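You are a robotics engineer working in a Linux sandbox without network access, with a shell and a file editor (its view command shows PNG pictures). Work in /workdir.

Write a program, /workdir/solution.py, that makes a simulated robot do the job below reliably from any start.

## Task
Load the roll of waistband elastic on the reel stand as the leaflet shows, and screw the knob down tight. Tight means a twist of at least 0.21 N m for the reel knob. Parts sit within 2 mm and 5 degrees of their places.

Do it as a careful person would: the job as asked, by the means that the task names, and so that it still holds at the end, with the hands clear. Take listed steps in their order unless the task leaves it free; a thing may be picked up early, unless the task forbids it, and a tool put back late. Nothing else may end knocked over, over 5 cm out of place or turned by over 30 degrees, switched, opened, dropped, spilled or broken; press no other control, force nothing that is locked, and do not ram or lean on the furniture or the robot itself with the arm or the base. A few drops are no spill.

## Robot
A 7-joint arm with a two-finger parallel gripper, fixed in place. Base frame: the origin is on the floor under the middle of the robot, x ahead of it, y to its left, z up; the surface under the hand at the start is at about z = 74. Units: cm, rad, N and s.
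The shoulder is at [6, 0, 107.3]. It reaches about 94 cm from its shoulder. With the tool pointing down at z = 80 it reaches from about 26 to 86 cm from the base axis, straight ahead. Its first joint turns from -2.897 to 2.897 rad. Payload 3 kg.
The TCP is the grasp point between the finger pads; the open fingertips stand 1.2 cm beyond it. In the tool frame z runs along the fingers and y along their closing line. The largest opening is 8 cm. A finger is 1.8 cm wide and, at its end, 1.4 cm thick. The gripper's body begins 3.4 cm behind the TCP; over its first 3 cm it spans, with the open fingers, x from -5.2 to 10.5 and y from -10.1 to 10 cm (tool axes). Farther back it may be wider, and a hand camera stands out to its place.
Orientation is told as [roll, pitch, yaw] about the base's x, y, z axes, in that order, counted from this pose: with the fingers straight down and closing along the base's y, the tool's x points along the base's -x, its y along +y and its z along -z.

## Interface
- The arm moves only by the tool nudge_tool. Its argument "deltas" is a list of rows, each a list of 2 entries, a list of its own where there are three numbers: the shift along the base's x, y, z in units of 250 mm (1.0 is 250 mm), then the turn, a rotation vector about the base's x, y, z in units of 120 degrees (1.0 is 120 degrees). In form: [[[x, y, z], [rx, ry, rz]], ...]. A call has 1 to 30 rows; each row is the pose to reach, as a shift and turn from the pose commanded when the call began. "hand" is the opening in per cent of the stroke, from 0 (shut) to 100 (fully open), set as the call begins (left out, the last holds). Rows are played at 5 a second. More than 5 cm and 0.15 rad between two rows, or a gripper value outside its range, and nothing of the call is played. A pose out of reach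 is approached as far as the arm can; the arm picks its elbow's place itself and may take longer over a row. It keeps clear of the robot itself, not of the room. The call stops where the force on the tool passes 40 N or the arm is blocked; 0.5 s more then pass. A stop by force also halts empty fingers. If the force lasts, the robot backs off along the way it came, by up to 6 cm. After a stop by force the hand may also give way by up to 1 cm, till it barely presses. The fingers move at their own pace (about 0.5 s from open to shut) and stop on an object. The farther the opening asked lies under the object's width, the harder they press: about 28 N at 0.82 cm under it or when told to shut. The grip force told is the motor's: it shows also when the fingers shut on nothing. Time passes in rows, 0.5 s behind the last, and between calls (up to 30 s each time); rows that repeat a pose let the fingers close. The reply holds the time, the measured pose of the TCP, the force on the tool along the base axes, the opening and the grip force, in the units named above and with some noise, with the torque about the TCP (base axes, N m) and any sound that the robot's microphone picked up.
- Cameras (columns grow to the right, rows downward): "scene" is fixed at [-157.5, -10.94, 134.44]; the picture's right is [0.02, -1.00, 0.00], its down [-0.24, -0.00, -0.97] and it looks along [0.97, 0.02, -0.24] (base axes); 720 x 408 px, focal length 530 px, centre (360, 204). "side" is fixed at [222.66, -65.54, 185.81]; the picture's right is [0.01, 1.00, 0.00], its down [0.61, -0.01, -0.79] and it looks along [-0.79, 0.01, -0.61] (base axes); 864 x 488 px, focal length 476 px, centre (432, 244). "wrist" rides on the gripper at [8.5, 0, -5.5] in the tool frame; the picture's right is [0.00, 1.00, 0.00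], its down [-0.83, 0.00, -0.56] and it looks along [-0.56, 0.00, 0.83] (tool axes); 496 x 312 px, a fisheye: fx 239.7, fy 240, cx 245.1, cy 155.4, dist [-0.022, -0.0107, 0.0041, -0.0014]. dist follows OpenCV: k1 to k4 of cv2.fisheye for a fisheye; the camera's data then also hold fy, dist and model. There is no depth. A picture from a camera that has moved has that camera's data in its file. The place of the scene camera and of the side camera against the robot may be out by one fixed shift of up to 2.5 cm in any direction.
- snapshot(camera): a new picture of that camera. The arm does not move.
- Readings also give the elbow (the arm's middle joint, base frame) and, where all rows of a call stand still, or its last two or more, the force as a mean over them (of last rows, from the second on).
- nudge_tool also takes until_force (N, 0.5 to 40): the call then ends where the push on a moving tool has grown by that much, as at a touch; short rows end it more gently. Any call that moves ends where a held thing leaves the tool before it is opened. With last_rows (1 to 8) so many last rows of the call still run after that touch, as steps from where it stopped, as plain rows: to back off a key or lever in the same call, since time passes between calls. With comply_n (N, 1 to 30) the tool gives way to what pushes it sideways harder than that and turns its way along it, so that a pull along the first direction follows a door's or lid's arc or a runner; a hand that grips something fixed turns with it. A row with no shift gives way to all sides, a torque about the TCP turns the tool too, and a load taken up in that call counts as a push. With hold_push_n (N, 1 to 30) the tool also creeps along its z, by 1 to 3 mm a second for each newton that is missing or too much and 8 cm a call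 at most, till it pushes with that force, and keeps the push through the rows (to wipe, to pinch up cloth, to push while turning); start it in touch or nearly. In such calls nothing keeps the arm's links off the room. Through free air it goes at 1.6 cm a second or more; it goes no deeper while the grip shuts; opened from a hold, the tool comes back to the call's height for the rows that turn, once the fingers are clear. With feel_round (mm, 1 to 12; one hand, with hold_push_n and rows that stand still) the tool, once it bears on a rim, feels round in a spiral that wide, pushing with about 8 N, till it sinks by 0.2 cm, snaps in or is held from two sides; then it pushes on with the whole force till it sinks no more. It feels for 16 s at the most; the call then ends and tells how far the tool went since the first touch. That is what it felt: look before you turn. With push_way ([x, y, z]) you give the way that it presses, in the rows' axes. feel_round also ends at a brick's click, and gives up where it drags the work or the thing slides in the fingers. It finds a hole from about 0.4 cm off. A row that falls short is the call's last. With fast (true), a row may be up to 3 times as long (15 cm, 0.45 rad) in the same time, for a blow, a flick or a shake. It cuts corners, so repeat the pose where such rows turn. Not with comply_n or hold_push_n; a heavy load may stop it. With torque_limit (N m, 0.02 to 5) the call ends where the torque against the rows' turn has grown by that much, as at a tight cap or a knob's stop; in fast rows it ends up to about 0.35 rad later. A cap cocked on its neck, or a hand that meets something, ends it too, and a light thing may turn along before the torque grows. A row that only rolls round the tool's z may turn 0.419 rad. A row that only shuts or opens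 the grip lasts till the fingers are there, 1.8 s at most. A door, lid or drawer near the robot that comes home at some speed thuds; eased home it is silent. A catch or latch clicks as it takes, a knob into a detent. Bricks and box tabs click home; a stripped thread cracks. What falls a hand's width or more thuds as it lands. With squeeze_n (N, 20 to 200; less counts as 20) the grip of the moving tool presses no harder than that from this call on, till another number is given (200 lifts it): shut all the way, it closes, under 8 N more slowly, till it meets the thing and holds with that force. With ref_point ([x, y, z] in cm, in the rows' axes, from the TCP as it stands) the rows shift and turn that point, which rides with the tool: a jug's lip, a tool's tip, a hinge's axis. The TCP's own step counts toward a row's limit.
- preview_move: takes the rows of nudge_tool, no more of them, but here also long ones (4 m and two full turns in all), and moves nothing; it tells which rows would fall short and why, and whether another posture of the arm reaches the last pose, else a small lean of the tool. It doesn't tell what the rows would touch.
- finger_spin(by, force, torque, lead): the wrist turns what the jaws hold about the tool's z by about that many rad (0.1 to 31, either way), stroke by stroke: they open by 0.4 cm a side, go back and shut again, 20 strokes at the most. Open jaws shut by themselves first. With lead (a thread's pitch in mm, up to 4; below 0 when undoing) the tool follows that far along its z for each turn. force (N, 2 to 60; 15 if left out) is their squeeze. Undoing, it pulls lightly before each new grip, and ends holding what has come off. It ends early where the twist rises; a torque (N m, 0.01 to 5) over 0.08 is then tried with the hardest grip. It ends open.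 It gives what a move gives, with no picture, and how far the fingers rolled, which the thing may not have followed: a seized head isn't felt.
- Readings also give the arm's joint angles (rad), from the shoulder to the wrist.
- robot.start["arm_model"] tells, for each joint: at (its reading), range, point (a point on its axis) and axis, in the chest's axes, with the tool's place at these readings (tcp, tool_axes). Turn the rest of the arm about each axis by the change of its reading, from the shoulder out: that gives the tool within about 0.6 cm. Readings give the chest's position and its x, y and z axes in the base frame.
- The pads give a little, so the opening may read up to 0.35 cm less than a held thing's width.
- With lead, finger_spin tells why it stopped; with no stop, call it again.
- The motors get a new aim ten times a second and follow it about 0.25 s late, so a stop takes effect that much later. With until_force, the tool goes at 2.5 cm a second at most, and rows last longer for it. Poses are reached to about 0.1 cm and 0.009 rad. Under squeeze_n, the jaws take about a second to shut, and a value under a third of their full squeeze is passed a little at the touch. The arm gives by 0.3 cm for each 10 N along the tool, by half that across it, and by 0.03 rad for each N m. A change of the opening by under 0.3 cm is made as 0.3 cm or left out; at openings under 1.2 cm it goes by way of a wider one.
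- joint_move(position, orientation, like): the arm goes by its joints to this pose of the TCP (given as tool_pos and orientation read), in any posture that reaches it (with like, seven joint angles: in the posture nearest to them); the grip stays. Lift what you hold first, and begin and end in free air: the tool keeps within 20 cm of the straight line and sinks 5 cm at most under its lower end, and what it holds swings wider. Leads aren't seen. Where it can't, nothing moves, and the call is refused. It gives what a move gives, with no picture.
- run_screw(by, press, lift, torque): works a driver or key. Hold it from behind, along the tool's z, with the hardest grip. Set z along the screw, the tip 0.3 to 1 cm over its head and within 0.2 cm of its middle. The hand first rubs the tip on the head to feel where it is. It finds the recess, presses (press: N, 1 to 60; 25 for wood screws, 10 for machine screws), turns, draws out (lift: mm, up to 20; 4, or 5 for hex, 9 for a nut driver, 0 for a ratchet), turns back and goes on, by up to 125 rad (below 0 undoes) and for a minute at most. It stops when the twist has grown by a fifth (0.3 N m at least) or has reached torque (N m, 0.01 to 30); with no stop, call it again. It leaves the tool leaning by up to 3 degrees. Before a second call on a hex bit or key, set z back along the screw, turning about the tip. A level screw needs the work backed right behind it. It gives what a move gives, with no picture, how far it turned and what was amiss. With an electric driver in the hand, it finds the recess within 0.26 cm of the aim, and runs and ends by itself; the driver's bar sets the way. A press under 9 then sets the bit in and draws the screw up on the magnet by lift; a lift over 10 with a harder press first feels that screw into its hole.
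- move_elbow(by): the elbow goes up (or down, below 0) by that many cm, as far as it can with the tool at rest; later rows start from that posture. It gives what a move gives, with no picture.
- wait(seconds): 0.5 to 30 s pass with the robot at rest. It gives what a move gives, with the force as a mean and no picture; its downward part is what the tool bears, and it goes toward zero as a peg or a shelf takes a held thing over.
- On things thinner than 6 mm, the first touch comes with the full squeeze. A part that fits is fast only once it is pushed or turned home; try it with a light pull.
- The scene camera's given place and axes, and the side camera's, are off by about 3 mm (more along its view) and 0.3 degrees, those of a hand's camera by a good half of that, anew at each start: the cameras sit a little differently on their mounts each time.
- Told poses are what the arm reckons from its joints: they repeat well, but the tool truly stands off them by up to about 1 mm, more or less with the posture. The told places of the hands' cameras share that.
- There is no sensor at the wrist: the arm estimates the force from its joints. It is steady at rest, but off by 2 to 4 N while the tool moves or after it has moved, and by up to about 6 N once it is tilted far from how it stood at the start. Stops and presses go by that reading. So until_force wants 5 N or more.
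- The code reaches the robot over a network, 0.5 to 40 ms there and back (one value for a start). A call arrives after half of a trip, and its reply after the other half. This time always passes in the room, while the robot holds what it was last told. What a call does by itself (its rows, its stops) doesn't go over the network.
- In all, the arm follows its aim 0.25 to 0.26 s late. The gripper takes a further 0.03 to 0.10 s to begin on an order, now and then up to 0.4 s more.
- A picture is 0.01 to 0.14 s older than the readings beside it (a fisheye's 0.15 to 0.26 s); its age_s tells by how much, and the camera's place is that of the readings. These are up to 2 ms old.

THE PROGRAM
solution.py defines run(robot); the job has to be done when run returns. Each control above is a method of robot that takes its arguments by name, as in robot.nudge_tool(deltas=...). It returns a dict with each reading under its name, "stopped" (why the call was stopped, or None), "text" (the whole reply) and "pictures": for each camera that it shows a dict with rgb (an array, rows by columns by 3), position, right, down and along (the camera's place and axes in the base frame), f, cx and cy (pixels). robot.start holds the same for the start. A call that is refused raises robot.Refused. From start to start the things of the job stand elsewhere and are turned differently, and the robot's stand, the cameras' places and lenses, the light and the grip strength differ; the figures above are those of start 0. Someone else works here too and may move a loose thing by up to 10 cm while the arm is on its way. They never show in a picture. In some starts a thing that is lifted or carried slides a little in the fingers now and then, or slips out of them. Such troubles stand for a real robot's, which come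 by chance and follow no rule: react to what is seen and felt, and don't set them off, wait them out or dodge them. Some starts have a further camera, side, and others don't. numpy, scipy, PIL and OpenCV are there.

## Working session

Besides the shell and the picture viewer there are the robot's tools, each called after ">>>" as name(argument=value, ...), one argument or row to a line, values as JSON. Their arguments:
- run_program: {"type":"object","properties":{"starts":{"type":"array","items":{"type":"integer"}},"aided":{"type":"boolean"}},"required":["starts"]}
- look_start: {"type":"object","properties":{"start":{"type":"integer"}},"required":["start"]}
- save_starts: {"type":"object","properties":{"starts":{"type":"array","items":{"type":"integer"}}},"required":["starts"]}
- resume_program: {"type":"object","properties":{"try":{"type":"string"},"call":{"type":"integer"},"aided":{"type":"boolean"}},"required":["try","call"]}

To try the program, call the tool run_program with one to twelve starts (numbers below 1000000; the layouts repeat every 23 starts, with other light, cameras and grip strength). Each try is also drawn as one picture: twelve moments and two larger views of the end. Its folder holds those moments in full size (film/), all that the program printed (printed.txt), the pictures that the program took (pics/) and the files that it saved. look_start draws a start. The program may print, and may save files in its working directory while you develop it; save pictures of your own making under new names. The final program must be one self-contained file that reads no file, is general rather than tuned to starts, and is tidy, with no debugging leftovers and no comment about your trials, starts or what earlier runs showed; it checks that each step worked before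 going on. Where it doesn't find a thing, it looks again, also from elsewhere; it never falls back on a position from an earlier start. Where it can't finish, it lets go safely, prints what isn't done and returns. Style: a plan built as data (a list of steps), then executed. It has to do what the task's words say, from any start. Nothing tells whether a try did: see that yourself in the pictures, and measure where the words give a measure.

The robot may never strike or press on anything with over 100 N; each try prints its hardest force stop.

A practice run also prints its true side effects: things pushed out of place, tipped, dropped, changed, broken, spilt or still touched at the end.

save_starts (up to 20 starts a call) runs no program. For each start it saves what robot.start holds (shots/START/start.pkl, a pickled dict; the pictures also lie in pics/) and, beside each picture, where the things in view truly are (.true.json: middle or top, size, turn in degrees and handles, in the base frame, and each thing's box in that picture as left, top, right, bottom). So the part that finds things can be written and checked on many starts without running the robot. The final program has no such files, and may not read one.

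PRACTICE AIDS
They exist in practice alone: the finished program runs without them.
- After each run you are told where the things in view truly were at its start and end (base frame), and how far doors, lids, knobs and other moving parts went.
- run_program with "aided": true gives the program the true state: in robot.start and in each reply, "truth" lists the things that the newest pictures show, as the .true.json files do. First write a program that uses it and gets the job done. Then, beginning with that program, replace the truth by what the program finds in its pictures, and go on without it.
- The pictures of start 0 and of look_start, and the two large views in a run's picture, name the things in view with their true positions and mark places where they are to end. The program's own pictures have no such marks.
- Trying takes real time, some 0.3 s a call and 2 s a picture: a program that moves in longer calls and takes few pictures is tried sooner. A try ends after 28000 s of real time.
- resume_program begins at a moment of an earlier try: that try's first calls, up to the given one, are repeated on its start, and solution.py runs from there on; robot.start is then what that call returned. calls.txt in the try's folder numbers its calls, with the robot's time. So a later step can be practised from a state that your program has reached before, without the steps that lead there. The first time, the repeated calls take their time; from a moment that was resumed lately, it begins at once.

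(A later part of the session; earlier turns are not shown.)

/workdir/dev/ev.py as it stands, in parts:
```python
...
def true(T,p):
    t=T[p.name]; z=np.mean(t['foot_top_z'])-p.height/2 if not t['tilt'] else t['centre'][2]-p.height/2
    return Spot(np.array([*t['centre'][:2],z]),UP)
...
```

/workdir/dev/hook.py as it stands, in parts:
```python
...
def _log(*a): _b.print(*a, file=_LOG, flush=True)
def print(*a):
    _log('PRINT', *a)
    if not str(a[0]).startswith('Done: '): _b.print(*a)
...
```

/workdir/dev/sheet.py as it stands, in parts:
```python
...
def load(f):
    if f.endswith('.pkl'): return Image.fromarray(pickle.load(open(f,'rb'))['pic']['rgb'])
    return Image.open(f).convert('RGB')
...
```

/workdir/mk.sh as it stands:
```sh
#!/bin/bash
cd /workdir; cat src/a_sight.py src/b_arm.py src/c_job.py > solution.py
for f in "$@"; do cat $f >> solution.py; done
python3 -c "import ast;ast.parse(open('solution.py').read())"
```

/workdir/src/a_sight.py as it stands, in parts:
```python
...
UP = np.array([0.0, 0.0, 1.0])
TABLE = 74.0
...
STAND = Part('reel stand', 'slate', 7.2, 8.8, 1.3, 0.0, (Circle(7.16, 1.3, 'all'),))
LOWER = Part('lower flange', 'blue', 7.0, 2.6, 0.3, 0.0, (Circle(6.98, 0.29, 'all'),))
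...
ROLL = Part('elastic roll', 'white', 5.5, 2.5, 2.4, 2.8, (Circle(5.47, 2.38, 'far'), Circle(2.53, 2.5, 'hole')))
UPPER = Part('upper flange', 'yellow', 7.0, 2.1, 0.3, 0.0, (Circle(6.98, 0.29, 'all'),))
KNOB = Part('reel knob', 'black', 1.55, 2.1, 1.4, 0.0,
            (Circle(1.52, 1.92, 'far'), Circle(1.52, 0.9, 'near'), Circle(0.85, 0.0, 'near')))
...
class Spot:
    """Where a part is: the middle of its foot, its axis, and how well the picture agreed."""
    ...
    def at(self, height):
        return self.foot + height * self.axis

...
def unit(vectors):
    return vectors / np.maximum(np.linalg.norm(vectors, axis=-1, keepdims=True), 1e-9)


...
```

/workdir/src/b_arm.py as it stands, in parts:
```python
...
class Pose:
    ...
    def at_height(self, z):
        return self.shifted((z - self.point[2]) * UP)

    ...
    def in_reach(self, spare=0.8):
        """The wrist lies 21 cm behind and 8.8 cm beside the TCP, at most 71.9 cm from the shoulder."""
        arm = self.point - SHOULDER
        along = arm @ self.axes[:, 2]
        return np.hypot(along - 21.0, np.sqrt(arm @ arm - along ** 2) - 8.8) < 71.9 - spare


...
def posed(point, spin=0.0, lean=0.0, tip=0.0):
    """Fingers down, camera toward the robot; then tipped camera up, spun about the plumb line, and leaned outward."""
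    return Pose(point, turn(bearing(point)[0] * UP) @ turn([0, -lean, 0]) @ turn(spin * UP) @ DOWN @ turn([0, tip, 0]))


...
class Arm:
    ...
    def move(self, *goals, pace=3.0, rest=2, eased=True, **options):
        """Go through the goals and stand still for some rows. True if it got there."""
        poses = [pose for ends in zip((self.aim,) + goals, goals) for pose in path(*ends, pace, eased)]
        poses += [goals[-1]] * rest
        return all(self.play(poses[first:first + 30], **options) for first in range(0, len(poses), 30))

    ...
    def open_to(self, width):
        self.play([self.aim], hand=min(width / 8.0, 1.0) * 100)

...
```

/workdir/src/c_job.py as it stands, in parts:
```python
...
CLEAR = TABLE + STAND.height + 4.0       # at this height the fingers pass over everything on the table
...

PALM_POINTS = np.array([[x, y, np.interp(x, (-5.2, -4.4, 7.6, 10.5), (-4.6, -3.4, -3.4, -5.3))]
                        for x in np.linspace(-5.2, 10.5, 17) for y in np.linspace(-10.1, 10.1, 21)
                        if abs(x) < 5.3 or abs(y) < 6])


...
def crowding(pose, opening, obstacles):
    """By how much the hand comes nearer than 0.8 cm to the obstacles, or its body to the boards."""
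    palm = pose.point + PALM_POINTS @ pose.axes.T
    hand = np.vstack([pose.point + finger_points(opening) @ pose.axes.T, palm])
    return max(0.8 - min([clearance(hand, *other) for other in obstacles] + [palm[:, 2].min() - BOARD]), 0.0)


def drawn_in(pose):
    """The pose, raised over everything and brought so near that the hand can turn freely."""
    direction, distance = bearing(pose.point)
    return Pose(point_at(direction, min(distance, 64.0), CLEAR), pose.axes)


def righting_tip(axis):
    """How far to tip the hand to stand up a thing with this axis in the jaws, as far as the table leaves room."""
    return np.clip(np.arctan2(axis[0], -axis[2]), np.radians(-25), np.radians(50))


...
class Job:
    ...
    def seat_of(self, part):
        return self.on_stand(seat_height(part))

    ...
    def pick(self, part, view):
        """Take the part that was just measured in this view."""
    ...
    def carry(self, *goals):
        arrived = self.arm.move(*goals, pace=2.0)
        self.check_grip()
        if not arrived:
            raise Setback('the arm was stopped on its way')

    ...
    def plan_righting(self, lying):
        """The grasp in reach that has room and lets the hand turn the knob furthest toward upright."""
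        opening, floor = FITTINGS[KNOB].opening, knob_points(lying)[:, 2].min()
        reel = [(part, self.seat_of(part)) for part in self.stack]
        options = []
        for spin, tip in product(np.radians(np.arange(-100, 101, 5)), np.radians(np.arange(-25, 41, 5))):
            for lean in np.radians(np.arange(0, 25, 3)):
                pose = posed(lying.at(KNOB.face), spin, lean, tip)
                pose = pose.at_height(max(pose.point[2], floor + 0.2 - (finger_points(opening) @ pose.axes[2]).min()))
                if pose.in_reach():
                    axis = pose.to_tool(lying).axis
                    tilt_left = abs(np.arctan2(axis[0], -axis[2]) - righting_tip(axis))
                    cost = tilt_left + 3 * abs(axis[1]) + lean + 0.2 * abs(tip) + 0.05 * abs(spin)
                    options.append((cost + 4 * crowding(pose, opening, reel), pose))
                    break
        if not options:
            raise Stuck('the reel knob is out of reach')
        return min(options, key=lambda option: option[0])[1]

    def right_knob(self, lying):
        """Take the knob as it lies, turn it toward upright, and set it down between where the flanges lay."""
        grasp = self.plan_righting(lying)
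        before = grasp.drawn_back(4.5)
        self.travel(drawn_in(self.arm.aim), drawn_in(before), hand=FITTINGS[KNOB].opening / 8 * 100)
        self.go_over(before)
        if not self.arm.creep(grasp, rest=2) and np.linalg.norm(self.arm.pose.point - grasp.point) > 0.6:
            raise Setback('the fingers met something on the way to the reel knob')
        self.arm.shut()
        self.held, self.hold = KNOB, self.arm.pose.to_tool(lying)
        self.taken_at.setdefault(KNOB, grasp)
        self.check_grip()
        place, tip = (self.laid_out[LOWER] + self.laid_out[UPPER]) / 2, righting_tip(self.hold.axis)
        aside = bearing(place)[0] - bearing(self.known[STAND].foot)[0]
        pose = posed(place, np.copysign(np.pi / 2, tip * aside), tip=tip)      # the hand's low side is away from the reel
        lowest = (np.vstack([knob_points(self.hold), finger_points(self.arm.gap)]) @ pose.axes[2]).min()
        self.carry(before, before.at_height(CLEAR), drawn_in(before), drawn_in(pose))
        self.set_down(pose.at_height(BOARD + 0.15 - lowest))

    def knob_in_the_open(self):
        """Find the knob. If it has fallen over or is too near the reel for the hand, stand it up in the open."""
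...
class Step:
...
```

>>> resume_program(
  try="030_start1022",
  call=105,
  aided=true,
)

```text
start 1022: the program ran to its end; ended at 667 s after 241 calls; force stops 0; side effects: none; picture: runs/031_start1022/film.png
truly, at the start (base frame, cm): reel stand middle [23.4, 74.8, 78.4], turned -10.0 degrees; lower flange middle [2.5, 61.8, 76.1], turned 145.0 degrees; reel core middle [38.6, 63.4, 76.0], turned 165.0 degrees; elastic roll middle [50.6, 74.5, 76.0], turned -27.0 degrees; upper flange middle [3.5, 80.5, 75.8], turned 1.0 degrees; reel knob middle [49.0, 63.5, 75.8], turned 0.0 degrees
truly, at the end (base frame, cm): reel stand middle [23.3, 74.5, 78.4], turned -8.0 degrees; lower flange middle [23.3, 74.5, 78.3], turned 131.0 degrees; elastic roll middle [23.3, 74.5, 78.5], turned -6.0 degrees; upper flange middle [23.3, 74.5, 80.8], turned -7.0 degrees; reel knob middle [3.2, 71.5, 76.4], turned -89.0 degrees; flange board middle [3.6, 72.5, 74.4], turned 1.0 degrees
Trying again: the reel knob is not in the jaws.
Trying again: the fingers met something on the way to the reel knob.
Trying again: the fingers met something on the way to the reel knob.
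Trying again: the fingers met something on the way to the reel knob.
Trying again: the fingers met something on the way to the reel knob.
Trying again: the fingers met something on the way to the reel knob.
Trying again: the fingers met something on the way to the reel knob.
Trying again: the fingers met something on the way to the reel knob.
Stopped: too many setbacks. Not done: screw the knob down tight; take the hand clear and check the reel.
```

```bash
cd /workdir && grep -v "fit reel knob sight\|^snap\|fit upper\|fit lower\|fit elastic" runs/031_start1022/log.txt | grep -v "travel<knob_pose\|travel<go_over<close" | cut -c1-215 | sed -n '10,75p'
```

```text
205.7 free_hand<_restore<carry_out 2 {} [23.46, 74.39, 89.7] [-0.007, -0.005, 2.541] F [0.7, -1.2, -1.4] Mz -0.08 gap 0.42  
PRINT Done: restore.
   fit reel knob <genexpr> 1 [23.16 74.51 81.93] tilt [0. 0.] q 0.00 moved [0. 0. 0.] err [-4.84  1.51  1.88]
   fit reel knob <genexpr> 1 [23.16 74.51 82.28] tilt [0. 0.] q 0.00 moved [0. 0. 0.] err [-4.84  1.51  2.23]
   fit reel knob <genexpr> 1 [23.16 74.51 82.63] tilt [0. 0.] q 0.00 moved [0. 0. 0.] err [-4.84  1.51  2.58]
   LYING (array([27.94, 73.03, 81.12]), 'tilt 176', 'az 13', 'q 0.00') true ([28.0, 73.0, 81.1], 180, -123.0)
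234.1 travel<right_knob<knob_in_the_open 30 {'hand': 56.88} [26.36, 60.68, 86.76] [0.295, 0.494, 0.484] F [2.3, -2.8, -0.8] Mz -0.03 gap 4.58  
235.0 travel<right_knob<knob_in_the_open 2 {'hand': 56.88} [26.36, 60.66, 86.74] [0.295, 0.494, 0.484] F [2.2, -2.9, -0.9] Mz -0.03 gap 4.58  
236.9 travel<go_over<right_knob 7 {} [30.45, 72.77, 86.41] [0.295, 0.496, 0.485] F [2.7, -2.0, -0.9] Mz -0.06 gap 4.58  
241.1 creep<right_knob<knob_in_the_open 18 {'until_force': 7} [28.03, 72.98, 82.65] [0.295, 0.496, 0.485] F [0.9, -1.2, 1.1] Mz 0.11 gap 4.58  
242.4 shut<right_knob<knob_in_the_open 3 {'hand': 0} [28.07, 73.0, 82.81] [0.295, 0.494, 0.485] F [1.0, -0.3, 3.7] Mz 0.12 gap 2.41  
      TRUE lower flange [23.3, 74.5, 78.4] tilt 2 yaw 131.0 [76.6, 80.1] 
      TRUE elastic roll [23.2, 74.4, 78.6] tilt 2 yaw -6.0 [77.1, 80.1] 
      TRUE upper flange [23.3, 74.5, 80.9] tilt 2 yaw -11.0 [79.5, 82.3] 
      TRUE reel knob [27.9, 73.6, 81.2] tilt 172 yaw -118.0 [79.8, 82.5] 
248.9 carry<right_knob<knob_in_the_open 30 {} [3.25, 63.93, 86.59] [0.0, -0.431, 0.042] F [1.0, -1.4, -0.7] Mz -0.07 gap 1.72  
      TRUE lower flange [23.2, 74.6, 78.3] tilt 0 yaw 130.0 [77.0, 79.6] 
      TRUE elastic roll [23.2, 74.5, 78.5] tilt 0 yaw -7.0 [77.3, 79.8] 
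      TRUE upper flange [23.2, 74.5, 80.8] tilt 0 yaw -12.0 [79.8, 81.9] 
      TRUE reel knob [4.7, 64.0, 85.5] tilt 128 yaw -124.0 [83.1, 88.0] in hand [-0.86  0.01  1.6 ]
249.6 carry<right_knob<knob_in_the_open 1 {} [3.25, 63.95, 86.78] [0.0, -0.438, 0.042] F [1.0, -1.8, -0.8] Mz -0.07 gap 1.72  
      TRUE reel knob [4.7, 64.0, 85.8] tilt 127 yaw -123.0 [83.3, 88.2] in hand [-0.9  -0.01  1.5 ]
PRINT Trying again: the reel knob is not in the jaws.
250.6 open_to<free_hand<carry_out 1 {'hand': 27.75} [3.26, 63.95, 86.79] [0.0, -0.438, 0.042] F [1.2, -1.8, -0.6] Mz -0.06 gap 2.21  
      TRUE reel knob [14.1, 64.0, 75.6] tilt 90 yaw -89.0 [73.3, 77.9] 
   fit reel knob <genexpr> 1 [23.1  74.53 81.93] tilt [0. 0.] q 0.00 moved [0. 0. 0.] err [ 9.   10.53  7.38]
   fit reel knob <genexpr> 1 [23.1  74.53 82.28] tilt [0. 0.] q 0.00 moved [0. 0. 0.] err [ 9.   10.53  7.73]
   fit reel knob <genexpr> 1 [23.1  74.53 82.63] tilt [0. 0.] q 0.00 moved [0. 0. 0.] err [ 9.   10.53  8.08]
   LYING (array([14.01, 64.01, 75.57]), 'tilt 91', 'az 1', 'q 0.00') true ([14.1, 64.0, 75.6], 90, -89.0)
278.4 travel<right_knob<knob_in_the_open 12 {'hand': 56.88} [11.74, 63.82, 86.83] [0.002, 0.607, -3.095] F [1.0, 2.0, -0.5] Mz -0.2 gap 4.6  
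280.1 travel<go_over<right_knob 6 {} [11.76, 63.92, 79.42] [0.002, 0.607, -3.095] F [-0.8, -1.0, 1.2] Mz 0.09 gap 4.6  
284.3 creep<right_knob<knob_in_the_open 18 {'until_force': 7} [14.34, 64.11, 75.69] [0.002, 0.607, -3.095] F [-1.3, -0.5, -0.9] Mz 0.04 gap 4.6  
285.6 shut<right_knob<knob_in_the_open 3 {'hand': 0} [14.33, 64.11, 75.68] [0.002, 0.607, -3.095] F [-1.5, -0.5, -0.8] Mz 0.05 gap 3.06  
289.1 carry<right_knob<knob_in_the_open 15 {} [3.31, 63.97, 86.84] [-0.004, 0.871, -3.102] F [1.0, 1.4, -0.8] Mz -0.28 gap 3.06  
      TRUE reel knob [3.1, 64.0, 86.7] tilt 75 yaw -75.0 [84.2, 89.1] in hand [-0.24 -0.04 -0.07]
292.1 carry<set_down<right_knob 12 {} [2.97, 71.21, 78.22] [-0.004, 0.871, -3.102] F [0.1, 1.1, 0.9] Mz -0.22 gap 3.06  
      TRUE reel knob [2.7, 71.2, 78.0] tilt 75 yaw -75.0 [75.6, 80.5] in hand [-0.34 -0.   -0.06]
294.4 creep<set_down<right_knob 9 {'until_force': 7} [3.0, 71.19, 76.68] [-0.004, 0.871, -3.102] F [-1.1, -2.0, 0.2] Mz 0.17 gap 3.06  
      TRUE reel knob [2.8, 71.2, 76.5] tilt 75 yaw -75.0 [74.0, 79.0] in hand [-0.27 -0.02 -0.04]
      TRUE spindle board [-4.5, 59.0, 36.0] tilt 0 yaw 0.0 [34.5, 37.5] 
295.3 open_to<let_go<set_down 1 {'hand': 53.25} [2.99, 71.19, 76.68] [-0.004, 0.871, -3.102] F [-1.2, -1.8, 0.4] Mz 0.16 gap 4.26  
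      TRUE reel knob [3.2, 71.5, 76.4] tilt 90 yaw -89.0 [74.2, 78.6] 
297.6 let_go<set_down<right_knob 9 {} [3.05, 71.15, 88.86] [-0.003, 0.869, -3.099] F [1.2, 2.3, -1.0] Mz -0.48 gap 4.26  
   LYING (array([ 3.08, 71.48, 76.34]), 'tilt 90', 'az 1', 'q 0.00') true ([3.2, 71.5, 76.4], 90, -89.0)
319.6 travel<right_knob<knob_in_the_open 11 {'hand': 56.88} [5.42, 64.04, 86.88] [-0.004, -0.44, -3.105] F [0.3, -1.7, 2.2] Mz 0.03 gap 4.56  
321.8 travel<go_over<right_knob 8 {} [5.32, 71.61, 80.56] [-0.004, -0.44, -3.103] F [2.4, -1.1, 1.7] Mz 0.17 gap 4.56  
324.7 creep<right_knob<knob_in_the_open 18 {'until_force': 7} [4.27, 71.62, 78.28] [-0.004, -0.424, -3.107] F [0.6, -1.6, 4.3] Mz 0.02 gap 4.56 STOP stopped in row 12: the force on the tool changed by as much as was
      TRUE lower flange [23.3, 74.5, 78.4] tilt 2 yaw 129.0 [76.7, 80.0] 
      TRUE elastic roll [23.2, 74.4, 78.6] tilt 2 yaw -8.0 [77.1, 80.1] 
      TRUE upper flange [23.3, 74.5, 80.9] tilt 2 yaw -12.0 [79.5, 82.3] 
PRINT Trying again: the fingers met something on the way to the reel knob.
325.4 open_to<free_hand<carry_out 1 {'hand': 63.25} [4.26, 71.61, 78.38] [-0.005, -0.433, -3.105] F [1.7, -0.4, 3.9] Mz 0.09 gap 5.06  
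326.3 free_hand<carry_out<<module> 2 {} [5.88, 71.58, 81.89] [-0.004, -0.44, -3.105] F [2.4, -2.6, -0.7] Mz -0.05 gap 5.06  
      TRUE lower flange [23.3, 74.5, 78.3] tilt 0 yaw 129.0 [77.0, 79.6] 
      TRUE elastic roll [23.3, 74.5, 78.5] tilt 0 yaw -7.0 [77.3, 79.8] 
      TRUE upper flange [23.3, 74.5, 80.8] tilt 0 yaw -12.0 [79.8, 81.9] 
   fit reel knob <genexpr> 1 [23.18 74.55 81.93] tilt [0. 0.] q 0.00 moved [0. 0. 0.] err [19.98  3.05  6.58]
   fit reel knob <genexpr> 1 [23.18 74.55 82.28] tilt [0. 0.] q 0.00 moved [0. 0. 0.] err [19.98  3.05  6.93]
   fit reel knob <genexpr> 1 [23.18 74.55 82.63] tilt [0. 0.] q 0.00 moved [0. 0. 0.] err [19.98  3.05  7.28]
   LYING (array([ 3.1 , 71.49, 76.31]), 'tilt 93', 'az 1', 'q 0.00') true ([3.2, 71.5, 76.4], 90, -89.0)
356.3 travel<right_knob<knob_in_the_open 11 {'hand': 56.88} [5.49, 64.01, 86.83] [0.002, -0.438, -3.109] F [1.5, -2.1, 0.9] Mz 0.12 gap 4.56  
358.4 travel<go_over<right_knob 8 {} [5.37, 71.6, 80.55] [0.002, -0.438, -3.109] F [0.2, -1.6, 1.9] Mz 0.08 gap 4.56  
361.7 creep<right_knob<knob_in_the_open 18 {'until_force': 7} [4.16, 71.65, 78.06] [0.0, -0.412, -3.11] F [0.1, -1.3, 1.5] Mz 0.03 gap 4.56 STOP stopped in row 13: the force on the tool changed by as much as was ask
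      TRUE lower flange [23.3, 74.5, 78.4] tilt 2 yaw 129.0 [76.7, 80.0] 
      TRUE elastic roll [23.2, 74.4, 78.6] tilt 2 yaw -7.0 [77.1, 80.1] 
      TRUE upper flange [23.3, 74.5, 80.9] tilt 2 yaw -11.0 [79.5, 82.3] 
```

```bash
cd /workdir && cat dev/exp_knob.py; python3 - <<'E'
import glob,json,numpy as np
seen={}
for f in sorted(glob.glob('/workdir/shots/*/pics/000_*.true.json')):
    s=int(f.split('/')[3]); d=json.load(open(f)); d=d if isinstance(d,list) else d.get('things',d)
    seen.setdefault(s,{}).update({t['name']:t for t in d})
print(list(seen[2000].values())[0])
for s,T in sorted(seen.items()):
    if s<2000 or 'flange board' not in T or 'reel stand' not in T: continue
    c=lambda n:np.array(T[n].get('centre') or T[n].get('middle'))
    b=c('flange board'); st=c('reel stand')
    near=[(n,np.round(np.linalg.norm((c(n)-b)[:2])),T[n]['size']) for n in T if n not in('flange board','elastic board','reel stand','lower flange','upper flange','reel knob','reel core','elastic roll') and np.linalg.norm((c(n)-b)[:2])<36 and c(n)[2]>72]
    print(s,T['flange board']['size'],round(np.linalg.norm((b-st)[:2])),near)
E
```

```text
_lying = knob_lying
def knob_lying(views, middle):
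    s = _lying(views, middle); t = _T.get('reel knob')
    _log('   LYING', s and (s.at(1.05).round(2), 'tilt %.0f' % np.degrees(np.arccos(s.axis[2])), 'az %.0f' % np.degrees(np.arctan2(s.axis[1], s.axis[0])), 'q %.2f' % s.quality), 'true', t and (t['centre'], t['tilt'], t['yaw']))
    return s
def _restore(self, err=(0.21, -0.04, 0.15)):
    self.arm.camera_error = np.array(err)
    P = lambda *a: np.array(a, float)
    self.known = {STAND: Spot(P(64.72, -40.41, 73.96), UP), UPPER: Spot(P(70.5, -19.5, 74.8), UP), KNOB: Spot(P(55.3, -63.7, 74.8), UP)}
    self.stack = [STAND, LOWER, CORE, ROLL]; self.laid_out = {LOWER: P(54.5, -19.5, 74.8)}
    self.stand_is_under(STAND, self.known[STAND])
def _shove(self, spin, sign):
    c = self.known[STAND].foot; pose = posed(c, spin).at_height(80.0); way = sign * pose.axes[:, 0]
    self.go_over(pose.shifted(7.2 * way).at_height(CLEAR), hand=0)
    self.travel(pose.shifted(7.2 * way))
    self.arm.move(pose.shifted(6.0 * way), pace=0.2, eased=False); self.arm.move(pose.shifted(7.2 * way), pace=0.4)
def _topple(self, spin, tip, toward, heading, speed):
    self.pick(KNOB, self.knob_in_the_open())
    _log('PRINT upright and taken')
    stand = self.known[STAND].foot
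    way = np.array([np.cos(heading), np.sin(heading), 0])
    pose = posed(stand - toward * way, spin, tip=np.radians(tip)).at_height(79.6)
    self.carry(self.arm.aim.at_height(CLEAR), drawn_in(self.arm.aim), drawn_in(pose), pose.shifted(-2 * speed * way).at_height(CLEAR), pose.shifted(-2 * speed * way))
    self.known[KNOB], self.held = Spot(np.r_[pose.point[:2], TABLE], UP), None
    self.arm.play([pose.shifted(speed * k * way) for k in (0, 0.3)], hand=100)
    self.arm.move(self.arm.aim.at_height(CLEAR + 2))
    _log('PRINT toppled', spin, tip)
def _last(self): self.pick(KNOB, self.knob_in_the_open()); self.set_down(self.taken_at[KNOB])
def _flip(self):
    self.spin = 0.0
    l = self.knob_pose(self.find(KNOB)); _log('PRINT flipping')
    if abs(l.axis[2]) < 0.3: self.right_knob(Spot(l.at(2.8), -l.axis))
def _lean(self, tip, x, y, z, spin):
    self.pick(KNOB, self.knob_in_the_open()); _log('PRINT upright and taken')
    pose = posed(np.array([x, y, z], float), spin, tip=np.radians(tip))
    self.carry(self.arm.aim.at_height(CLEAR), drawn_in(self.arm.aim), drawn_in(pose)); self.set_down(pose)
ATTEMPTS = 4
PLAN = (Step('restore', _restore), Step('upper', Job.mount, (UPPER,)), Step('topple', _topple, (0.8, 72, 22, -1.3, 1)), Step('flip', _flip),
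        Step('on the reel', _lean, (50, 62.0, -37.0, 82.0, 1.57)), Step('fasten', Job.start_knob))
{'name': 'reel stand', 'centre': [62.6, -20.5, 78.4], 'size': [14.4, 14.4, 8.8], 'yaw': -87.0, 'tilt': 0, 'foot_top_z': [74.0, 82.8], 'box': [174, 158, 255, 227]}
2000 [17.0, 31.0, 0.8] 21 []
2001 [17.0, 31.0, 0.8] 19 []
2002 [17.0, 31.0, 0.8] 20 []
2005 [17.0, 31.0, 0.8] 18 []
2006 [17.0, 31.0, 0.8] 20 []
2007 [17.0, 31.0, 0.8] 21 []
2012 [17.0, 31.0, 0.8] 23 []
2013 [17.0, 31.0, 0.8] 19 []
2014 [17.0, 31.0, 0.8] 21 []
2016 [17.0, 31.0, 0.8] 19 []
2017 [17.0, 31.0, 0.8] 21 []
2018 [17.0, 31.0, 0.8] 20 []
2019 [17.0, 31.0, 0.8] 21 []
```

```bash
cd /workdir && python3 - <<'E'
p='src/c_job.py'; s=open(p).read()
s=s.replace('''PALM_POINTS = np.array([[x, y, np.interp(x, (-5.2, -4.4, 7.6, 10.5), (-4.6, -3.4, -3.4, -5.3))]
                        for x in np.linspace(-5.2, 10.5, 17) for y in np.linspace(-10.1, 10.1, 21)
                        if abs(x) < 5.3 or abs(y) < 6])
''','''PALM_POINTS = np.array([[x, y, np.interp(x, (-5.2, -4.4, 7.6, 10.5), (-4.6, -3.4, -3.4, -5.3)) - back]
                        for x, y, back in product(np.linspace(-5.2, 10.5, 17), np.linspace(-10.1, 10.1, 21), (0, 2, 4, 6))
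                        if abs(x) < 5.3 or abs(y) < 6])
''')
s=s.replace('''        reel = [(part, self.seat_of(part)) for part in self.stack]
''','''        on_top = floor > self.seat_of(ROLL).foot[2]
        reel = [(part, self.seat_of(part)) for part in ([STAND] if on_top else self.stack)]
''')
s=s.replace('''        place, tip = (self.laid_out[LOWER] + self.laid_out[UPPER]) / 2, righting_tip(self.hold.axis)
''','''        away = ((self.laid_out[LOWER] + self.laid_out[UPPER]) / 2 - self.known[STAND].foot) * [1, 1, 0]
        place, tip = self.known[STAND].foot + 23.0 * unit(away), righting_tip(self.hold.axis)
''')
open(p,'w').write(s)
E
cat > dev/exp_drop.py <<'E'

_lying = knob_lying
def knob_lying(views, middle):
    s = _lying(views, middle); t = _T.get('reel knob')
    _log('   LYING', s and (s.at(1.05).round(2), 'tilt %.0f' % np.degrees(np.arccos(s.axis[2])), 'az %.0f' % np.degrees(np.arctan2(s.axis[1], s.axis[0]))), 'true', t and (t['centre'], t['tilt'], t['yaw']))
    return s
_RNG = [None]
def _take(self):
    self.pick(KNOB, self.knob_in_the_open()); _log('PRINT taken; true', _T['reel knob']['centre'], _T['reel knob']['tilt'])
    self.carry(self.arm.aim.at_height(CLEAR))
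def _drop(self, kind):
    if _RNG[0] is None: _RNG[0] = np.random.default_rng(int(abs(self.arm.robot.start['tool_pos'][0]) * 100) + SEED)
    g = _RNG[0]; stand = self.known[STAND].foot; home = self.laid_out[KNOB]
    if kind == 'over':
        p, z, tip = stand + np.r_[g.uniform(-5, 5, 2), 0], 86.0, 0.0
    else:
        w = unit((home - stand) * [1, 1, 0]); d = g.uniform(12.5, 24)
        p, z, tip = stand + d * w + np.r_[g.uniform(-1, 1, 2), 0], (81.0 if d > 19 else 84.5), np.radians(g.uniform(-25, 45))
    spin = g.uniform(-1.5, 1.5)
    pose = posed(np.r_[p[:2], z], spin, tip=tip)
    if not pose.in_reach() or crowding(pose, 4.5, [(q, self.seat_of(q)) for q in self.stack]) > 0: pose = posed(np.r_[p[:2], z], 0.0, 0.1)
    self.carry(drawn_in(self.arm.aim), drawn_in(pose), pose.at_height(CLEAR), pose)
    self.known[KNOB], self.held = Spot(np.r_[pose.point[:2], TABLE], UP), None
    self.arm.open_to(5.0); self.arm.move(self.arm.aim.at_height(CLEAR + 2))
    t = _T['reel knob']; _log('PRINT dropped', kind, 'true', t['centre'], t['tilt'], 'from stand %.1f' % np.linalg.norm((t['centre'] - stand)[:2]))
SEED = 0
PLAN = PLAN[:-2] + (Step('take', _take),) + sum([(Step('drop', _drop, (k,)), Step('take', _take)) for k in ('side', 'over', 'side', 'side', 'over')], ())
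E
./mk.sh dev/hook.py dev/exp_drop.py
```

```text
(no output)
```

>>> run_program(
  starts=[2000,2001,2002,2005,2008,2011],
  aided=true,
)

```text
start 2000: the program crashed; ended at 297 s after 166 calls; force stops 0; side effects: none; picture: runs/032_start2000/film.png
truly, at the start (base frame, cm): reel stand middle [62.6, -20.5, 78.4], turned -87.0 degrees; lower flange middle [52.0, 6.8, 76.1], turned -124.0 degrees; reel core middle [56.1, -33.7, 76.0], turned 35.0 degrees; elastic roll middle [66.8, -45.9, 76.0], turned -81.0 degrees; upper flange middle [70.5, 0.5, 75.8], turned -90.0 degrees; reel knob middle [53.3, -43.3, 75.8], turned -98.0 degrees; flange board middle [62.5, 0.5, 74.4], turned -90.0 degrees; elastic board middle [61.4, -40.0, 74.4], turned -98.0 degrees
truly, at the end (base frame, cm): reel stand middle [62.6, -20.5, 78.4], turned -87.0 degrees; lower flange middle [62.5, -20.5, 78.3], turned -154.0 degrees; reel core middle [62.6, -20.5, 78.5], turned 53.0 degrees; elastic roll middle [62.6, -20.5, 78.5], turned -64.0 degrees; upper flange middle [62.5, -20.5, 80.8], turned -102.0 degrees; reel knob middle [61.0, -5.2, 75.8], turned -11.0 degrees; flange board middle [62.5, 0.5, 74.4], turned -90.0 degrees; elastic board middle [61.4, -40.0, 74.4], turned -98.0 degrees; leaflet middle [89.5, -19.5, 87.3], turned -90.0 degrees
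Trying again: the upper flange is not in the jaws.
Trying again: the reel knob is not in the jaws.
Traceback (most recent call last):
  File "solution.py", line 1265, in run
    try: _run(_Robot(robot))
         ~~~~^^^^^^^^^^^^^^^
  File "solution.py", line 1208, in run
    carry_out(job, step)
    ~~~~~~~~~^^^^^^^^^^^
  File "solution.py", line 1197, in carry_out
    return step.action(job, *step.arguments)
           ~~~~~~~~~~~^^^^^^^^^^^^^^^^^^^^^^
  File "solution.py", line 1289, in _drop
    self.carry(drawn_in(self.arm.aim), drawn_in(pose), pose.at_height(CLEAR), pose)
    ~~~~~~~~~~^^^^^^^^^^^^^^^^^^^^^^^^^^^^^^^^^^^^^^^^^^^^^^^^^^^^^^^^^^^^^^^^^^^^^
  File "solution.py", line 850, in carry
    self.check_grip()
    ~~~~~~~~~~~~~~~^^
  File "solution.py", line 842, in check_grip
    if not -1.3 < self.arm.gap - FITTINGS[part].width < 0.6:
                                 ~~~~~~~~^^^^^^
KeyError: None

start 2001: the program ran to its end; ended at 935 s after 460 calls; force stops 0; side effects: none; picture: runs/032_start2001/film.png
truly, at the start (base frame, cm): reel stand middle [23.8, 65.2, 78.4], turned -11.0 degrees; lower flange middle [-2.0, 56.4, 76.1], turned -128.0 degrees; reel core middle [38.5, 61.3, 76.0], turned 166.0 degrees; elastic roll middle [40.8, 73.5, 76.0], turned -87.0 degrees; upper flange middle [4.5, 75.5, 75.8], turned 0.0 degrees; reel knob middle [47.0, 63.2, 75.8], turned -144.0 degrees; flange board middle [4.5, 67.5, 74.4], turned 0.0 degrees
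truly, at the end (base frame, cm): reel stand middle [23.8, 65.2, 78.4], turned -11.0 degrees; lower flange middle [23.8, 65.2, 78.3], turned -152.0 degrees; reel core middle [23.7, 65.2, 78.5], turned 180.0 degrees; elastic roll middle [23.7, 65.2, 78.5], turned -77.0 degrees; upper flange middle [23.7, 65.1, 80.8], turned -16.0 degrees; reel knob middle [0.6, 66.0, 75.8], turned -62.0 degrees; flange board middle [4.5, 67.5, 74.4], turned 0.0 degrees
Trying again: the reel core is not in the jaws.
Trying again: the arm was stopped on its way.
Trying again: the reel knob is not in the jaws.
Trying again: the arm was stopped on its way.
Trying again: the arm was stopped on its way.
Trying again: the reel knob is no longer where it was.
Trying again: the reel knob is no longer where it was.
Trying again: the reel knob is no longer where it was.
Trying again: the reel knob is no longer where it was.
Trying again: the reel knob is no longer where it was.
Trying again: the reel knob is no longer where it was.
Trying again: the reel knob is no longer where it was.
Trying again: the reel knob is no longer where it was.
Trying again: the reel knob is no longer where it was.
Trying again: the reel knob is no longer where it was.
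Trying again: the reel knob is no longer where it was.
Trying again: the reel knob is no longer where it was.
Stopped: too many setbacks. Not done: take; drop; take.

start 2002: the program ran to its end; ended at 585 s after 281 calls; force stops 0; side effects: reel knob is still touched; picture: runs/032_start2002/film.png
truly, at the start (base frame, cm): reel stand middle [24.4, 69.8, 78.4], turned 0.0 degrees; lower flange middle [-2.5, 60.8, 76.1], turned 42.0 degrees; reel core middle [39.3, 67.0, 76.0], turned 121.0 degrees; elastic roll middle [41.2, 80.5, 76.0], turned 25.0 degrees; upper flange middle [4.5, 80.5, 75.8], turned 0.0 degrees; reel knob middle [47.6, 65.9, 75.8], turned -177.0 degrees; flange board middle [4.5, 72.5, 74.4], turned 0.0 degrees
truly, at the end (base frame, cm): reel stand middle [24.4, 69.8, 78.4], turned 0.0 degrees; lower flange middle [24.4, 69.8, 78.3], turned 20.0 degrees; reel core middle [24.4, 69.9, 78.5], turned 132.0 degrees; elastic roll middle [24.4, 69.8, 78.5], turned 35.0 degrees; upper flange middle [24.4, 69.8, 80.8], turned -19.0 degrees; reel knob middle [1.3, 67.6, 86.0], turned -46.0 degrees; flange board middle [4.5, 72.5, 74.4], turned 0.0 degrees; leaflet middle [24.5, 99.5, 87.3], turned 0.0 degrees
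Trying again: the upper flange is no longer where it was.

start 2005: the program ran to its end; ended at 555 s after 278 calls; force stops 0; side effects: reel knob is still touched; picture: runs/032_start2005/film.png
truly, at the start (base frame, cm): reel stand middle [63.4, -32.2, 78.4], turned -89.0 degrees; lower flange middle [50.9, -10.4, 76.1], turned -97.0 degrees; reel core middle [53.4, -47.9, 76.0], turned -92.0 degrees; elastic roll middle [70.1, -60.4, 76.0], turned -30.0 degrees; upper flange middle [69.4, -6.6, 75.8], turned -88.0 degrees; reel knob middle [53.6, -57.7, 75.8], turned -89.0 degrees; flange board middle [61.6, -14.2, 74.4], turned -88.0 degrees
truly, at the end (base frame, cm): reel stand middle [63.4, -32.2, 78.4], turned -89.0 degrees; lower flange middle [63.3, -32.1, 78.3], turned -108.0 degrees; reel core middle [63.4, -32.2, 78.5], turned -75.0 degrees; elastic roll middle [63.3, -32.2, 78.5], turned -18.0 degrees; upper flange middle [63.3, -32.2, 80.8], turned -112.0 degrees; reel knob middle [60.2, -9.3, 85.9], turned -145.0 degrees; flange board middle [61.6, -14.2, 74.4], turned -88.0 degrees; leaflet middle [89.5, -34.5, 87.3], turned -90.0 degrees
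Trying again: the reel core is no longer where it was.
Trying again: the reel core is not in the jaws.

start 2008: the program crashed; ended at 377 s after 194 calls; force stops 0; side effects: none; picture: runs/032_start2008/film.png
truly, at the start (base frame, cm): reel stand middle [27.8, 64.9, 78.4], turned 1.0 degrees; lower flange middle [9.1, 56.7, 76.1], turned 172.0 degrees; reel core middle [43.5, 60.6, 76.0], turned -71.0 degrees; elastic roll middle [57.2, 71.9, 76.0], turned 171.0 degrees; upper flange middle [9.5, 75.5, 75.8], turned 0.0 degrees; reel knob middle [51.8, 60.9, 75.8], turned 63.0 degrees
truly, at the end (base frame, cm): reel stand middle [32.0, 73.6, 78.4], turned 2.0 degrees; lower flange middle [32.1, 73.6, 78.3], turned 152.0 degrees; reel core middle [32.0, 73.5, 78.5], turned -59.0 degrees; elastic roll middle [32.0, 73.6, 78.5], turned -173.0 degrees; upper flange middle [32.0, 73.6, 80.8], turned -17.0 degrees; reel knob middle [10.2, 64.7, 75.8], turned -140.0 degrees; elastic board middle [49.8, 66.5, 74.4], turned -4.0 degrees; back shell middle [74.0, 51.0, 60.2], turned 0.0 degrees; panel jig middle [74.0, 51.0, 59.0], turned 0.0 degrees; leaflet middle [29.5, 94.5, 87.3], turned 0.0 degrees; pulley board middle [76.5, 87.0, 58.6], turned 0.0 degrees; flange board middle [9.5, 67.5, 74.4], turned 0.0 degrees
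Trying again: the reel knob is not in the jaws.
Traceback (most recent call last):
  File "solution.py", line 1265, in run
    try: _run(_Robot(robot))
         ~~~~^^^^^^^^^^^^^^^
  File "solution.py", line 1208, in run
    carry_out(job, step)
    ~~~~~~~~~^^^^^^^^^^^
  File "solution.py", line 1197, in carry_out
    return step.action(job, *step.arguments)
           ~~~~~~~~~~~^^^^^^^^^^^^^^^^^^^^^^
  File "solution.py", line 1289, in _drop
    self.carry(drawn_in(self.arm.aim), drawn_in(pose), pose.at_height(CLEAR), pose)
    ~~~~~~~~~~^^^^^^^^^^^^^^^^^^^^^^^^^^^^^^^^^^^^^^^^^^^^^^^^^^^^^^^^^^^^^^^^^^^^^
  File "solution.py", line 850, in carry
    self.check_grip()
    ~~~~~~~~~~~~~~~^^
  File "solution.py", line 842, in check_grip
    if not -1.3 < self.arm.gap - FITTINGS[part].width < 0.6:
                                 ~~~~~~~~^^^^^^
KeyError: None

start 2011: the program ran to its end; ended at 612 s after 322 calls; force stops 1, the hardest at 40 N; side effects: reel knob on the floor; picture: runs/032_start2011/film.png
truly, at the start (base frame, cm): reel stand middle [23.4, 74.8, 78.4], turned -10.0 degrees; lower flange middle [2.5, 61.8, 76.1], turned 145.0 degrees; reel core middle [38.6, 63.4, 76.0], turned 165.0 degrees; elastic roll middle [50.6, 74.5, 76.0], turned -27.0 degrees; upper flange middle [3.5, 80.5, 75.8], turned 1.0 degrees; reel knob middle [49.0, 63.5, 75.8], turned 0.0 degrees
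truly, at the end (base frame, cm): reel stand middle [23.4, 74.8, 78.4], turned -10.0 degrees; lower flange middle [23.4, 74.9, 78.3], turned 125.0 degrees; reel core middle [23.4, 74.9, 78.5], turned 178.0 degrees; elastic roll middle [23.4, 75.0, 78.5], turned -13.0 degrees; upper flange middle [23.4, 74.9, 80.8], turned -15.0 degrees; reel knob middle [-231.2, 16.1, 1.6], turned -169.0 degrees; flange board middle [3.6, 72.5, 74.4], turned 1.0 degrees; elastic board middle [44.5, 71.0, 74.4], turned 0.0 degrees
Trying again: the reel knob is not in the jaws.
Trying again: the reel knob is not in the jaws.
Trying again: it does not show how the knob lies.
Trying again: the fingers met something on the way to the reel knob.
Trying again: the fingers met something on the way to the reel knob.
Trying again: the fingers met something on the way to the reel knob.
Trying again: the arm was stopped on its way.
Trying again: the fingers met something on the way to the reel knob.
Stopped: too many setbacks. Not done: take; drop; take; drop; take.
```

```bash
cd /workdir && for s in 2000 2001 2002 2005 2008 2011; do echo "== $s"; sed -n '/Done: put the upper/,$p' runs/032_start$s/log.txt | grep "PRINT\|LYING\|STOP" | grep -v "Done:" | sed 's/array//; s/the commanded pose.*//; s/{.until_force.: 7}//' | cut -c1-200 | awk '!(/no longer/ && n++>1)' | awk '!(/LYING.*tilt [0-9].,/ && m++>7)'; done
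```

```text
== 2000
PRINT taken; true [53.3, -43.4, 75.9] 0
PRINT dropped side true [58.3, -34.6, 75.8] 180 from stand 14.7
   LYING (([ 58.3 , -34.57,  75.8 ]), 'tilt 177', 'az -110') true ([58.3, -34.6, 75.8], 180, -22.0)
   LYING (([60.59,  2.4 , 76.29]), 'tilt 92', 'az -88') true ([60.7, 2.4, 76.3], 90, 2.0)
   LYING (([61.07,  2.67, 75.86]), 'tilt 1', 'az -122') true ([61.1, 2.7, 75.8], 0, 19.0)
PRINT taken; true [61.1, 2.6, 75.9] 0
292.3 carry<_drop<carry_out 21 {} [60.5, -8.29, 86.84] [0.004, 0.0, -0.683] F [0.7, 1.1, -0.4] Mz -0.03 gap 0.0 STOP stopped in row 10: the held thing left the tool; 
PRINT Trying again: the reel knob is not in the jaws.
== 2001
PRINT taken; true [47.0, 63.2, 75.8] 0
PRINT dropped side true [36.2, 73.0, 76.4] 90 from stand 14.7
   LYING (([36.26, 73.09, 76.31]), 'tilt 95', 'az 77') true ([36.2, 73.0, 76.4], 90, 169.0)
   LYING (([ 0.79, 66.37, 76.29]), 'tilt 89', 'az 53') true ([0.7, 66.3, 76.3], 90, 137.0)
PRINT Trying again: the arm was stopped on its way.
   LYING (([ 0.77, 66.37, 76.3 ]), 'tilt 90', 'az 50') true ([0.7, 66.3, 76.3], 90, 137.0)
275.3 carry<right_knob<knob_in_the_open 28 {} [2.9, 68.79, 82.28] [0.002, 0.7, 0.864] F [0.8, -0.7, -0.7] Mz 0.1 gap 0.0 STOP stopped in row 5: the held thing left the tool; 
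PRINT Trying again: the reel knob is not in the jaws.
   LYING (([ 2.43, 68.13, 76.32]), 'tilt 90', 'az 52') true ([2.4, 68.1, 76.4], 90, 139.0)
PRINT Trying again: the arm was stopped on its way.
   LYING (([ 2.43, 68.15, 76.35]), 'tilt 91', 'az 53') true ([2.4, 68.1, 76.4], 90, 139.0)
PRINT Trying again: the arm was stopped on its way.
   LYING (([ 2.43, 68.16, 76.39]), 'tilt 91', 'az 49') true ([2.4, 68.1, 76.4], 90, 139.0)
   LYING (([ 0.13, 65.87, 75.83]), 'tilt 1', 'az 94') true ([0.1, 65.8, 75.8], 0, 58.0)
PRINT Trying again: the reel knob is no longer where it was.
   LYING (([ 0.15, 65.87, 75.83]), 'tilt 0', 'az -173') true ([0.1, 65.8, 75.8], 0, 58.0)
PRINT Trying again: the reel knob is no longer where it was.
   LYING (([ 0.14, 65.87, 75.84]), 'tilt 0', 'az -168') true ([0.1, 65.8, 75.8], 0, 58.0)
PRINT taken; true [-0.1, 65.8, 75.9] 0
PRINT dropped over true [29.1, 66.6, 81.1] 180 from stand 5.5
   LYING (([29.14, 66.64, 81.11]), 'tilt 175', 'az -25') true ([29.1, 66.6, 81.1], 180, 158.0)
   LYING (([ 0.82, 65.88, 76.29]), 'tilt 93', 'az 8') true ([0.8, 65.8, 76.4], 90, -82.0)
   LYING (([ 0.11, 66.08, 75.83]), 'tilt 0', 'az 163') true ([0.1, 66.0, 75.8], 0, -17.0)
   LYING (([ 0.12, 66.08, 75.83]), 'tilt 1', 'az -65') true ([0.1, 66.0, 75.8], 0, -17.0)
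   LYING (([ 0.11, 66.07, 75.83]), 'tilt 0', 'az -39') true ([0.1, 66.0, 75.8], 0, -17.0)
PRINT taken; true [0.0, 66.0, 75.9] 0
PRINT dropped side true [39.7, 64.1, 75.8] 0 from stand 16.0
   LYING (([39.71, 64.11, 75.82]), 'tilt 2', 'az -25') true ([39.7, 64.1, 75.8], 0, -39.0)
PRINT taken; true [39.7, 64.1, 75.9] 0
PRINT dropped side true [44.7, 62.2, 76.1] 47 from stand 21.1
   LYING (([44.79, 62.21, 76.11]), 'tilt 44', 'az -82') true ([44.7, 62.2, 76.1], 47, -154.0)
   LYING (([ 0.64, 66.09, 75.82]), 'tilt 2', 'az 140') true ([0.6, 66.0, 75.8], 0, -62.0)
PRINT Stopped: too many setbacks. Not done: take; drop; take.
== 2002
PRINT taken; true [47.5, 65.9, 75.9] 0
PRINT dropped side true [38.0, 67.1, 76.1] 47 from stand 13.9
   LYING (([37.88, 67.15, 76.03]), 'tilt 45', 'az -110') true ([38.0, 67.1, 76.1], 47, -141.0)
   LYING (([ 1.08, 67.38, 75.75]), 'tilt 1', 'az -148') true ([1.2, 67.3, 75.8], 0, -1.0)
PRINT taken; true [1.1, 67.3, 75.9] 0
PRINT dropped over true [24.7, 74.5, 81.1] 180 from stand 4.7
   LYING (([24.58, 74.53, 81.03]), 'tilt 177', 'az 6') true ([24.7, 74.5, 81.1], 180, -76.0)
   LYING (([-1.87, 68.21, 75.75]), 'tilt 3', 'az -38') true ([-1.7, 68.2, 75.8], 0, -156.0)
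PRINT taken; true [-1.9, 68.2, 75.9] 0
PRINT dropped side true [38.8, 66.7, 75.8] 0 from stand 14.8
   LYING (([38.61, 66.75, 75.75]), 'tilt 1', 'az 12') true ([38.8, 66.7, 75.8], 0, -163.0)
PRINT taken; true [38.7, 66.7, 75.9] 0
PRINT dropped side true [50.0, 68.9, 75.8] 180 from stand 25.7
   LYING (([49.9 , 68.89, 75.73]), 'tilt 178', 'az 43') true ([50.0, 68.9, 75.8], 180, 154.0)
   LYING (([ 1.19, 68.27, 76.24]), 'tilt 91', 'az 6') true ([1.3, 68.2, 76.4], 90, -84.0)
   LYING (([ 0.83, 67.64, 75.76]), 'tilt 1', 'az -69') true ([1.0, 67.6, 75.8], 0, -128.0)
PRINT taken; true [0.9, 67.6, 75.9] 0
PRINT dropped over true [22.0, 72.3, 81.1] 0 from stand 3.4
   LYING (([21.93, 72.36, 81.1 ]), 'tilt 1', 'az -5') true ([22.0, 72.3, 81.1], 0, -73.0)
   LYING (([ 1.24, 67.63, 75.77]), 'tilt 0', 'az -29') true ([1.4, 67.6, 75.8], 0, -46.0)
PRINT taken; true [1.3, 67.6, 75.9] 0
== 2005
PRINT taken; true [53.7, -57.6, 75.9] 0
PRINT dropped side true [55.8, -43.5, 75.5] 160 from stand 13.7
   LYING (([ 55.9 , -43.52,  75.02]), 'tilt 2', 'az -60') true ([55.8, -43.5, 75.5], 160, 75.0)
PRINT taken; true [55.8, -43.4, 75.5] 161
PRINT dropped over true [58.6, -31.1, 81.1] 180 from stand 5.0
   LYING (([ 58.67, -30.97,  81.27]), 'tilt 179', 'az 16') true ([58.6, -31.1, 81.1], 180, -13.0)
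   LYING (([60.78, -7.23, 75.94]), 'tilt 2', 'az -103') true ([60.7, -7.3, 75.8], 0, -71.0)
PRINT taken; true [60.7, -7.2, 75.9] 0
PRINT dropped side true [57.7, -45.8, 75.8] 0 from stand 14.8
   LYING (([ 57.81, -45.69,  75.91]), 'tilt 2', 'az 76') true ([57.7, -45.8, 75.8], 0, -169.0)
PRINT taken; true [57.7, -45.7, 75.9] 0
PRINT dropped side true [58.3, -52.7, 76.4] 90 from stand 21.2
   LYING (([ 58.4 , -52.7 ,  76.51]), 'tilt 90', 'az -84') true ([58.3, -52.7, 76.4], 90, 7.0)
   LYING (([60.68, -9.  , 76.2 ]), 'tilt 44', 'az -95') true ([60.6, -9.1, 76.1], 47, 54.0)
   LYING (([60.39, -9.24, 75.93]), 'tilt 2', 'az -113') true ([60.3, -9.3, 75.8], 0, 57.0)
PRINT taken; true [60.3, -9.2, 75.9] 0
PRINT dropped over true [67.3, -32.9, 81.1] 0 from stand 3.9
   LYING (([ 67.37, -32.85,  81.25]), 'tilt 1', 'az 53') true ([67.3, -32.9, 81.1], 0, 108.0)
   LYING (([60.33, -9.3 , 75.9 ]), 'tilt 3', 'az -131') true ([60.2, -9.4, 75.8], 0, -145.0)
PRINT taken; true [60.2, -9.2, 75.9] 0
== 2008
PRINT taken; true [51.9, 60.9, 75.8] 0
PRINT dropped side true [52.7, 66.2, 75.8] 180 from stand 22.0
   LYING (([52.8 , 66.33, 75.81]), 'tilt 180', 'az -47') true ([52.7, 66.2, 75.8], 180, -178.0)
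   LYING (([10.22, 65.98, 76.28]), 'tilt 93', 'az -9') true ([10.2, 65.9, 76.4], 90, -98.0)
   LYING (([ 9.9 , 66.77, 75.81]), 'tilt 0', 'az -67') true ([9.9, 66.7, 75.8], 0, -113.0)
PRINT taken; true [9.9, 66.7, 75.9] 0
PRINT dropped over true [35.1, 69.7, 81.1] 0 from stand 5.0
   LYING (([35.09, 69.87, 81.13]), 'tilt 4', 'az -22') true ([35.1, 69.7, 81.1], 0, 159.0)
   LYING (([10.28, 66.63, 75.77]), 'tilt 2', 'az -62') true ([10.3, 66.5, 75.8], 0, 178.0)
PRINT taken; true [10.3, 66.5, 75.8] 0
368.0 carry<_drop<carry_out 30 {} [10.37, 63.88, 86.76] [0.003, -0.002, 1.511] F [-0.8, 1.2, 0.3] Mz -0.2 gap 0.0 STOP stopped in row 4: the held thing left the tool; 
PRINT Trying again: the reel knob is not in the jaws.
== 2011
PRINT taken; true [49.1, 63.5, 75.9] 0
PRINT dropped side true [46.6, 64.2, 75.8] 0 from stand 25.4
   LYING (([46.81, 64.18, 75.83]), 'tilt 2', 'az 171') true ([46.6, 64.2, 75.8], 0, 50.0)
PRINT taken; true [46.7, 64.2, 75.9] 0
PRINT dropped over true [19.5, 73.6, 81.1] 0 from stand 4.1
   LYING (([19.66, 73.59, 81.09]), 'tilt 3', 'az -66') true ([19.5, 73.6, 81.1], 0, 82.0)
   LYING (([ 1.15, 70.79, 75.81]), 'tilt 1', 'az -167') true ([0.9, 70.8, 75.8], 0, -150.0)
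PRINT taken; true [1.0, 70.8, 75.9] 0
PRINT dropped side true [41.9, 72.1, 76.4] 90 from stand 18.6
   LYING (([42.17, 72.1 , 76.39]), 'tilt 92', 'az 57') true ([41.9, 72.1, 76.4], 90, 148.0)
317.5 carry<right_knob<knob_in_the_open 30 {} [30.86, 58.93, 86.65] [-0.019, -0.136, 0.902] F [1.1, 0.5, 2.7] Mz -0.02 gap 0.0 STOP stopped in row 20: the held thing left the tool; 
PRINT Trying again: the reel knob is not in the jaws.
   LYING (([29.82, 67.17, 75.59]), 'tilt 91', 'az -164') true ([29.6, 67.2, 75.6], 90, -73.0)
363.5 carry<right_knob<knob_in_the_open 23 {} [6.51, 63.96, 86.79] [-0.169, 0.747, 2.436] F [0.5, 1.0, 1.4] Mz 0.01 gap 0.0 STOP stopped in row 11: the held thing left the tool; 
PRINT Trying again: the reel knob is not in the jaws.
   LYING None true ([-231.2, 16.1, 1.6], 90, -169.0)
PRINT Trying again: it does not show how the knob lies.
   LYING (([19.63, 70.31, 75.36]), 'tilt 80', 'az -120') true ([-231.2, 16.1, 1.6], 90, -169.0)
447.7 creep<right_knob<knob_in_the_open 21  [19.5, 70.06, 81.15] [-0.002, -0.005, 0.85] F [-2.2, -3.4, 7.3] Mz -0.17 gap 4.59 STOP stopped in row 3: the force on the tool changed by as much as was ask
PRINT Trying again: the fingers met something on the way to the reel knob.
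   LYING (([24.54, 68.68, 76.39]), 'tilt 72', 'az -74') true ([-231.2, 16.1, 1.6], 90, -169.0)
481.2 creep<right_knob<knob_in_the_open 18  [24.61, 68.86, 81.23] [-0.002, 0.086, 1.74] F [1.2, -0.6, 3.9] Mz 0.0 gap 4.59 STOP stopped in row 3: the force on the tool changed by as much as was asked;
PRINT Trying again: the fingers met something on the way to the reel knob.
   LYING (([19.59, 70.1 , 76.  ]), 'tilt 76', 'az -131') true ([-231.2, 16.1, 1.6], 90, -169.0)
546.3 creep<right_knob<knob_in_the_open 20  [19.55, 70.16, 81.24] [0.0, 0.075, 0.855] F [0.7, -2.6, 6.0] Mz -0.11 gap 4.59 STOP stopped in row 3: the force on the tool changed by as much as was asked;
PRINT Trying again: the fingers met something on the way to the reel knob.
   LYING (([22.45, 68.74, 75.12]), 'tilt 92', 'az -100') true ([-231.2, 16.1, 1.6], 90, -169.0)
572.1 travel<go_over<right_knob 7 {} [22.29, 67.78, 80.98] [-0.002, -0.18, 1.431] F [-0.8, 0.0, 5.3] Mz -0.1 gap 4.59 STOP stopped in row 6: the force on the tool passed its limit at 40 N (the reading
PRINT Trying again: the arm was stopped on its way.
   LYING (([22.32, 68.73, 75.48]), 'tilt 88', 'az -102') true ([-231.2, 16.1, 1.6], 90, -169.0)
604.5 creep<right_knob<knob_in_the_open 21  [22.13, 68.04, 81.03] [0.0, -0.089, 1.342] F [-0.8, -0.5, 7.3] Mz -0.06 gap 4.61 STOP stopped in row 3: the force on the tool changed by as much as was aske
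PRINT Trying again: the fingers met something on the way to the reel knob.
PRINT Stopped: too many setbacks. Not done: take; drop; take; drop; take.
```

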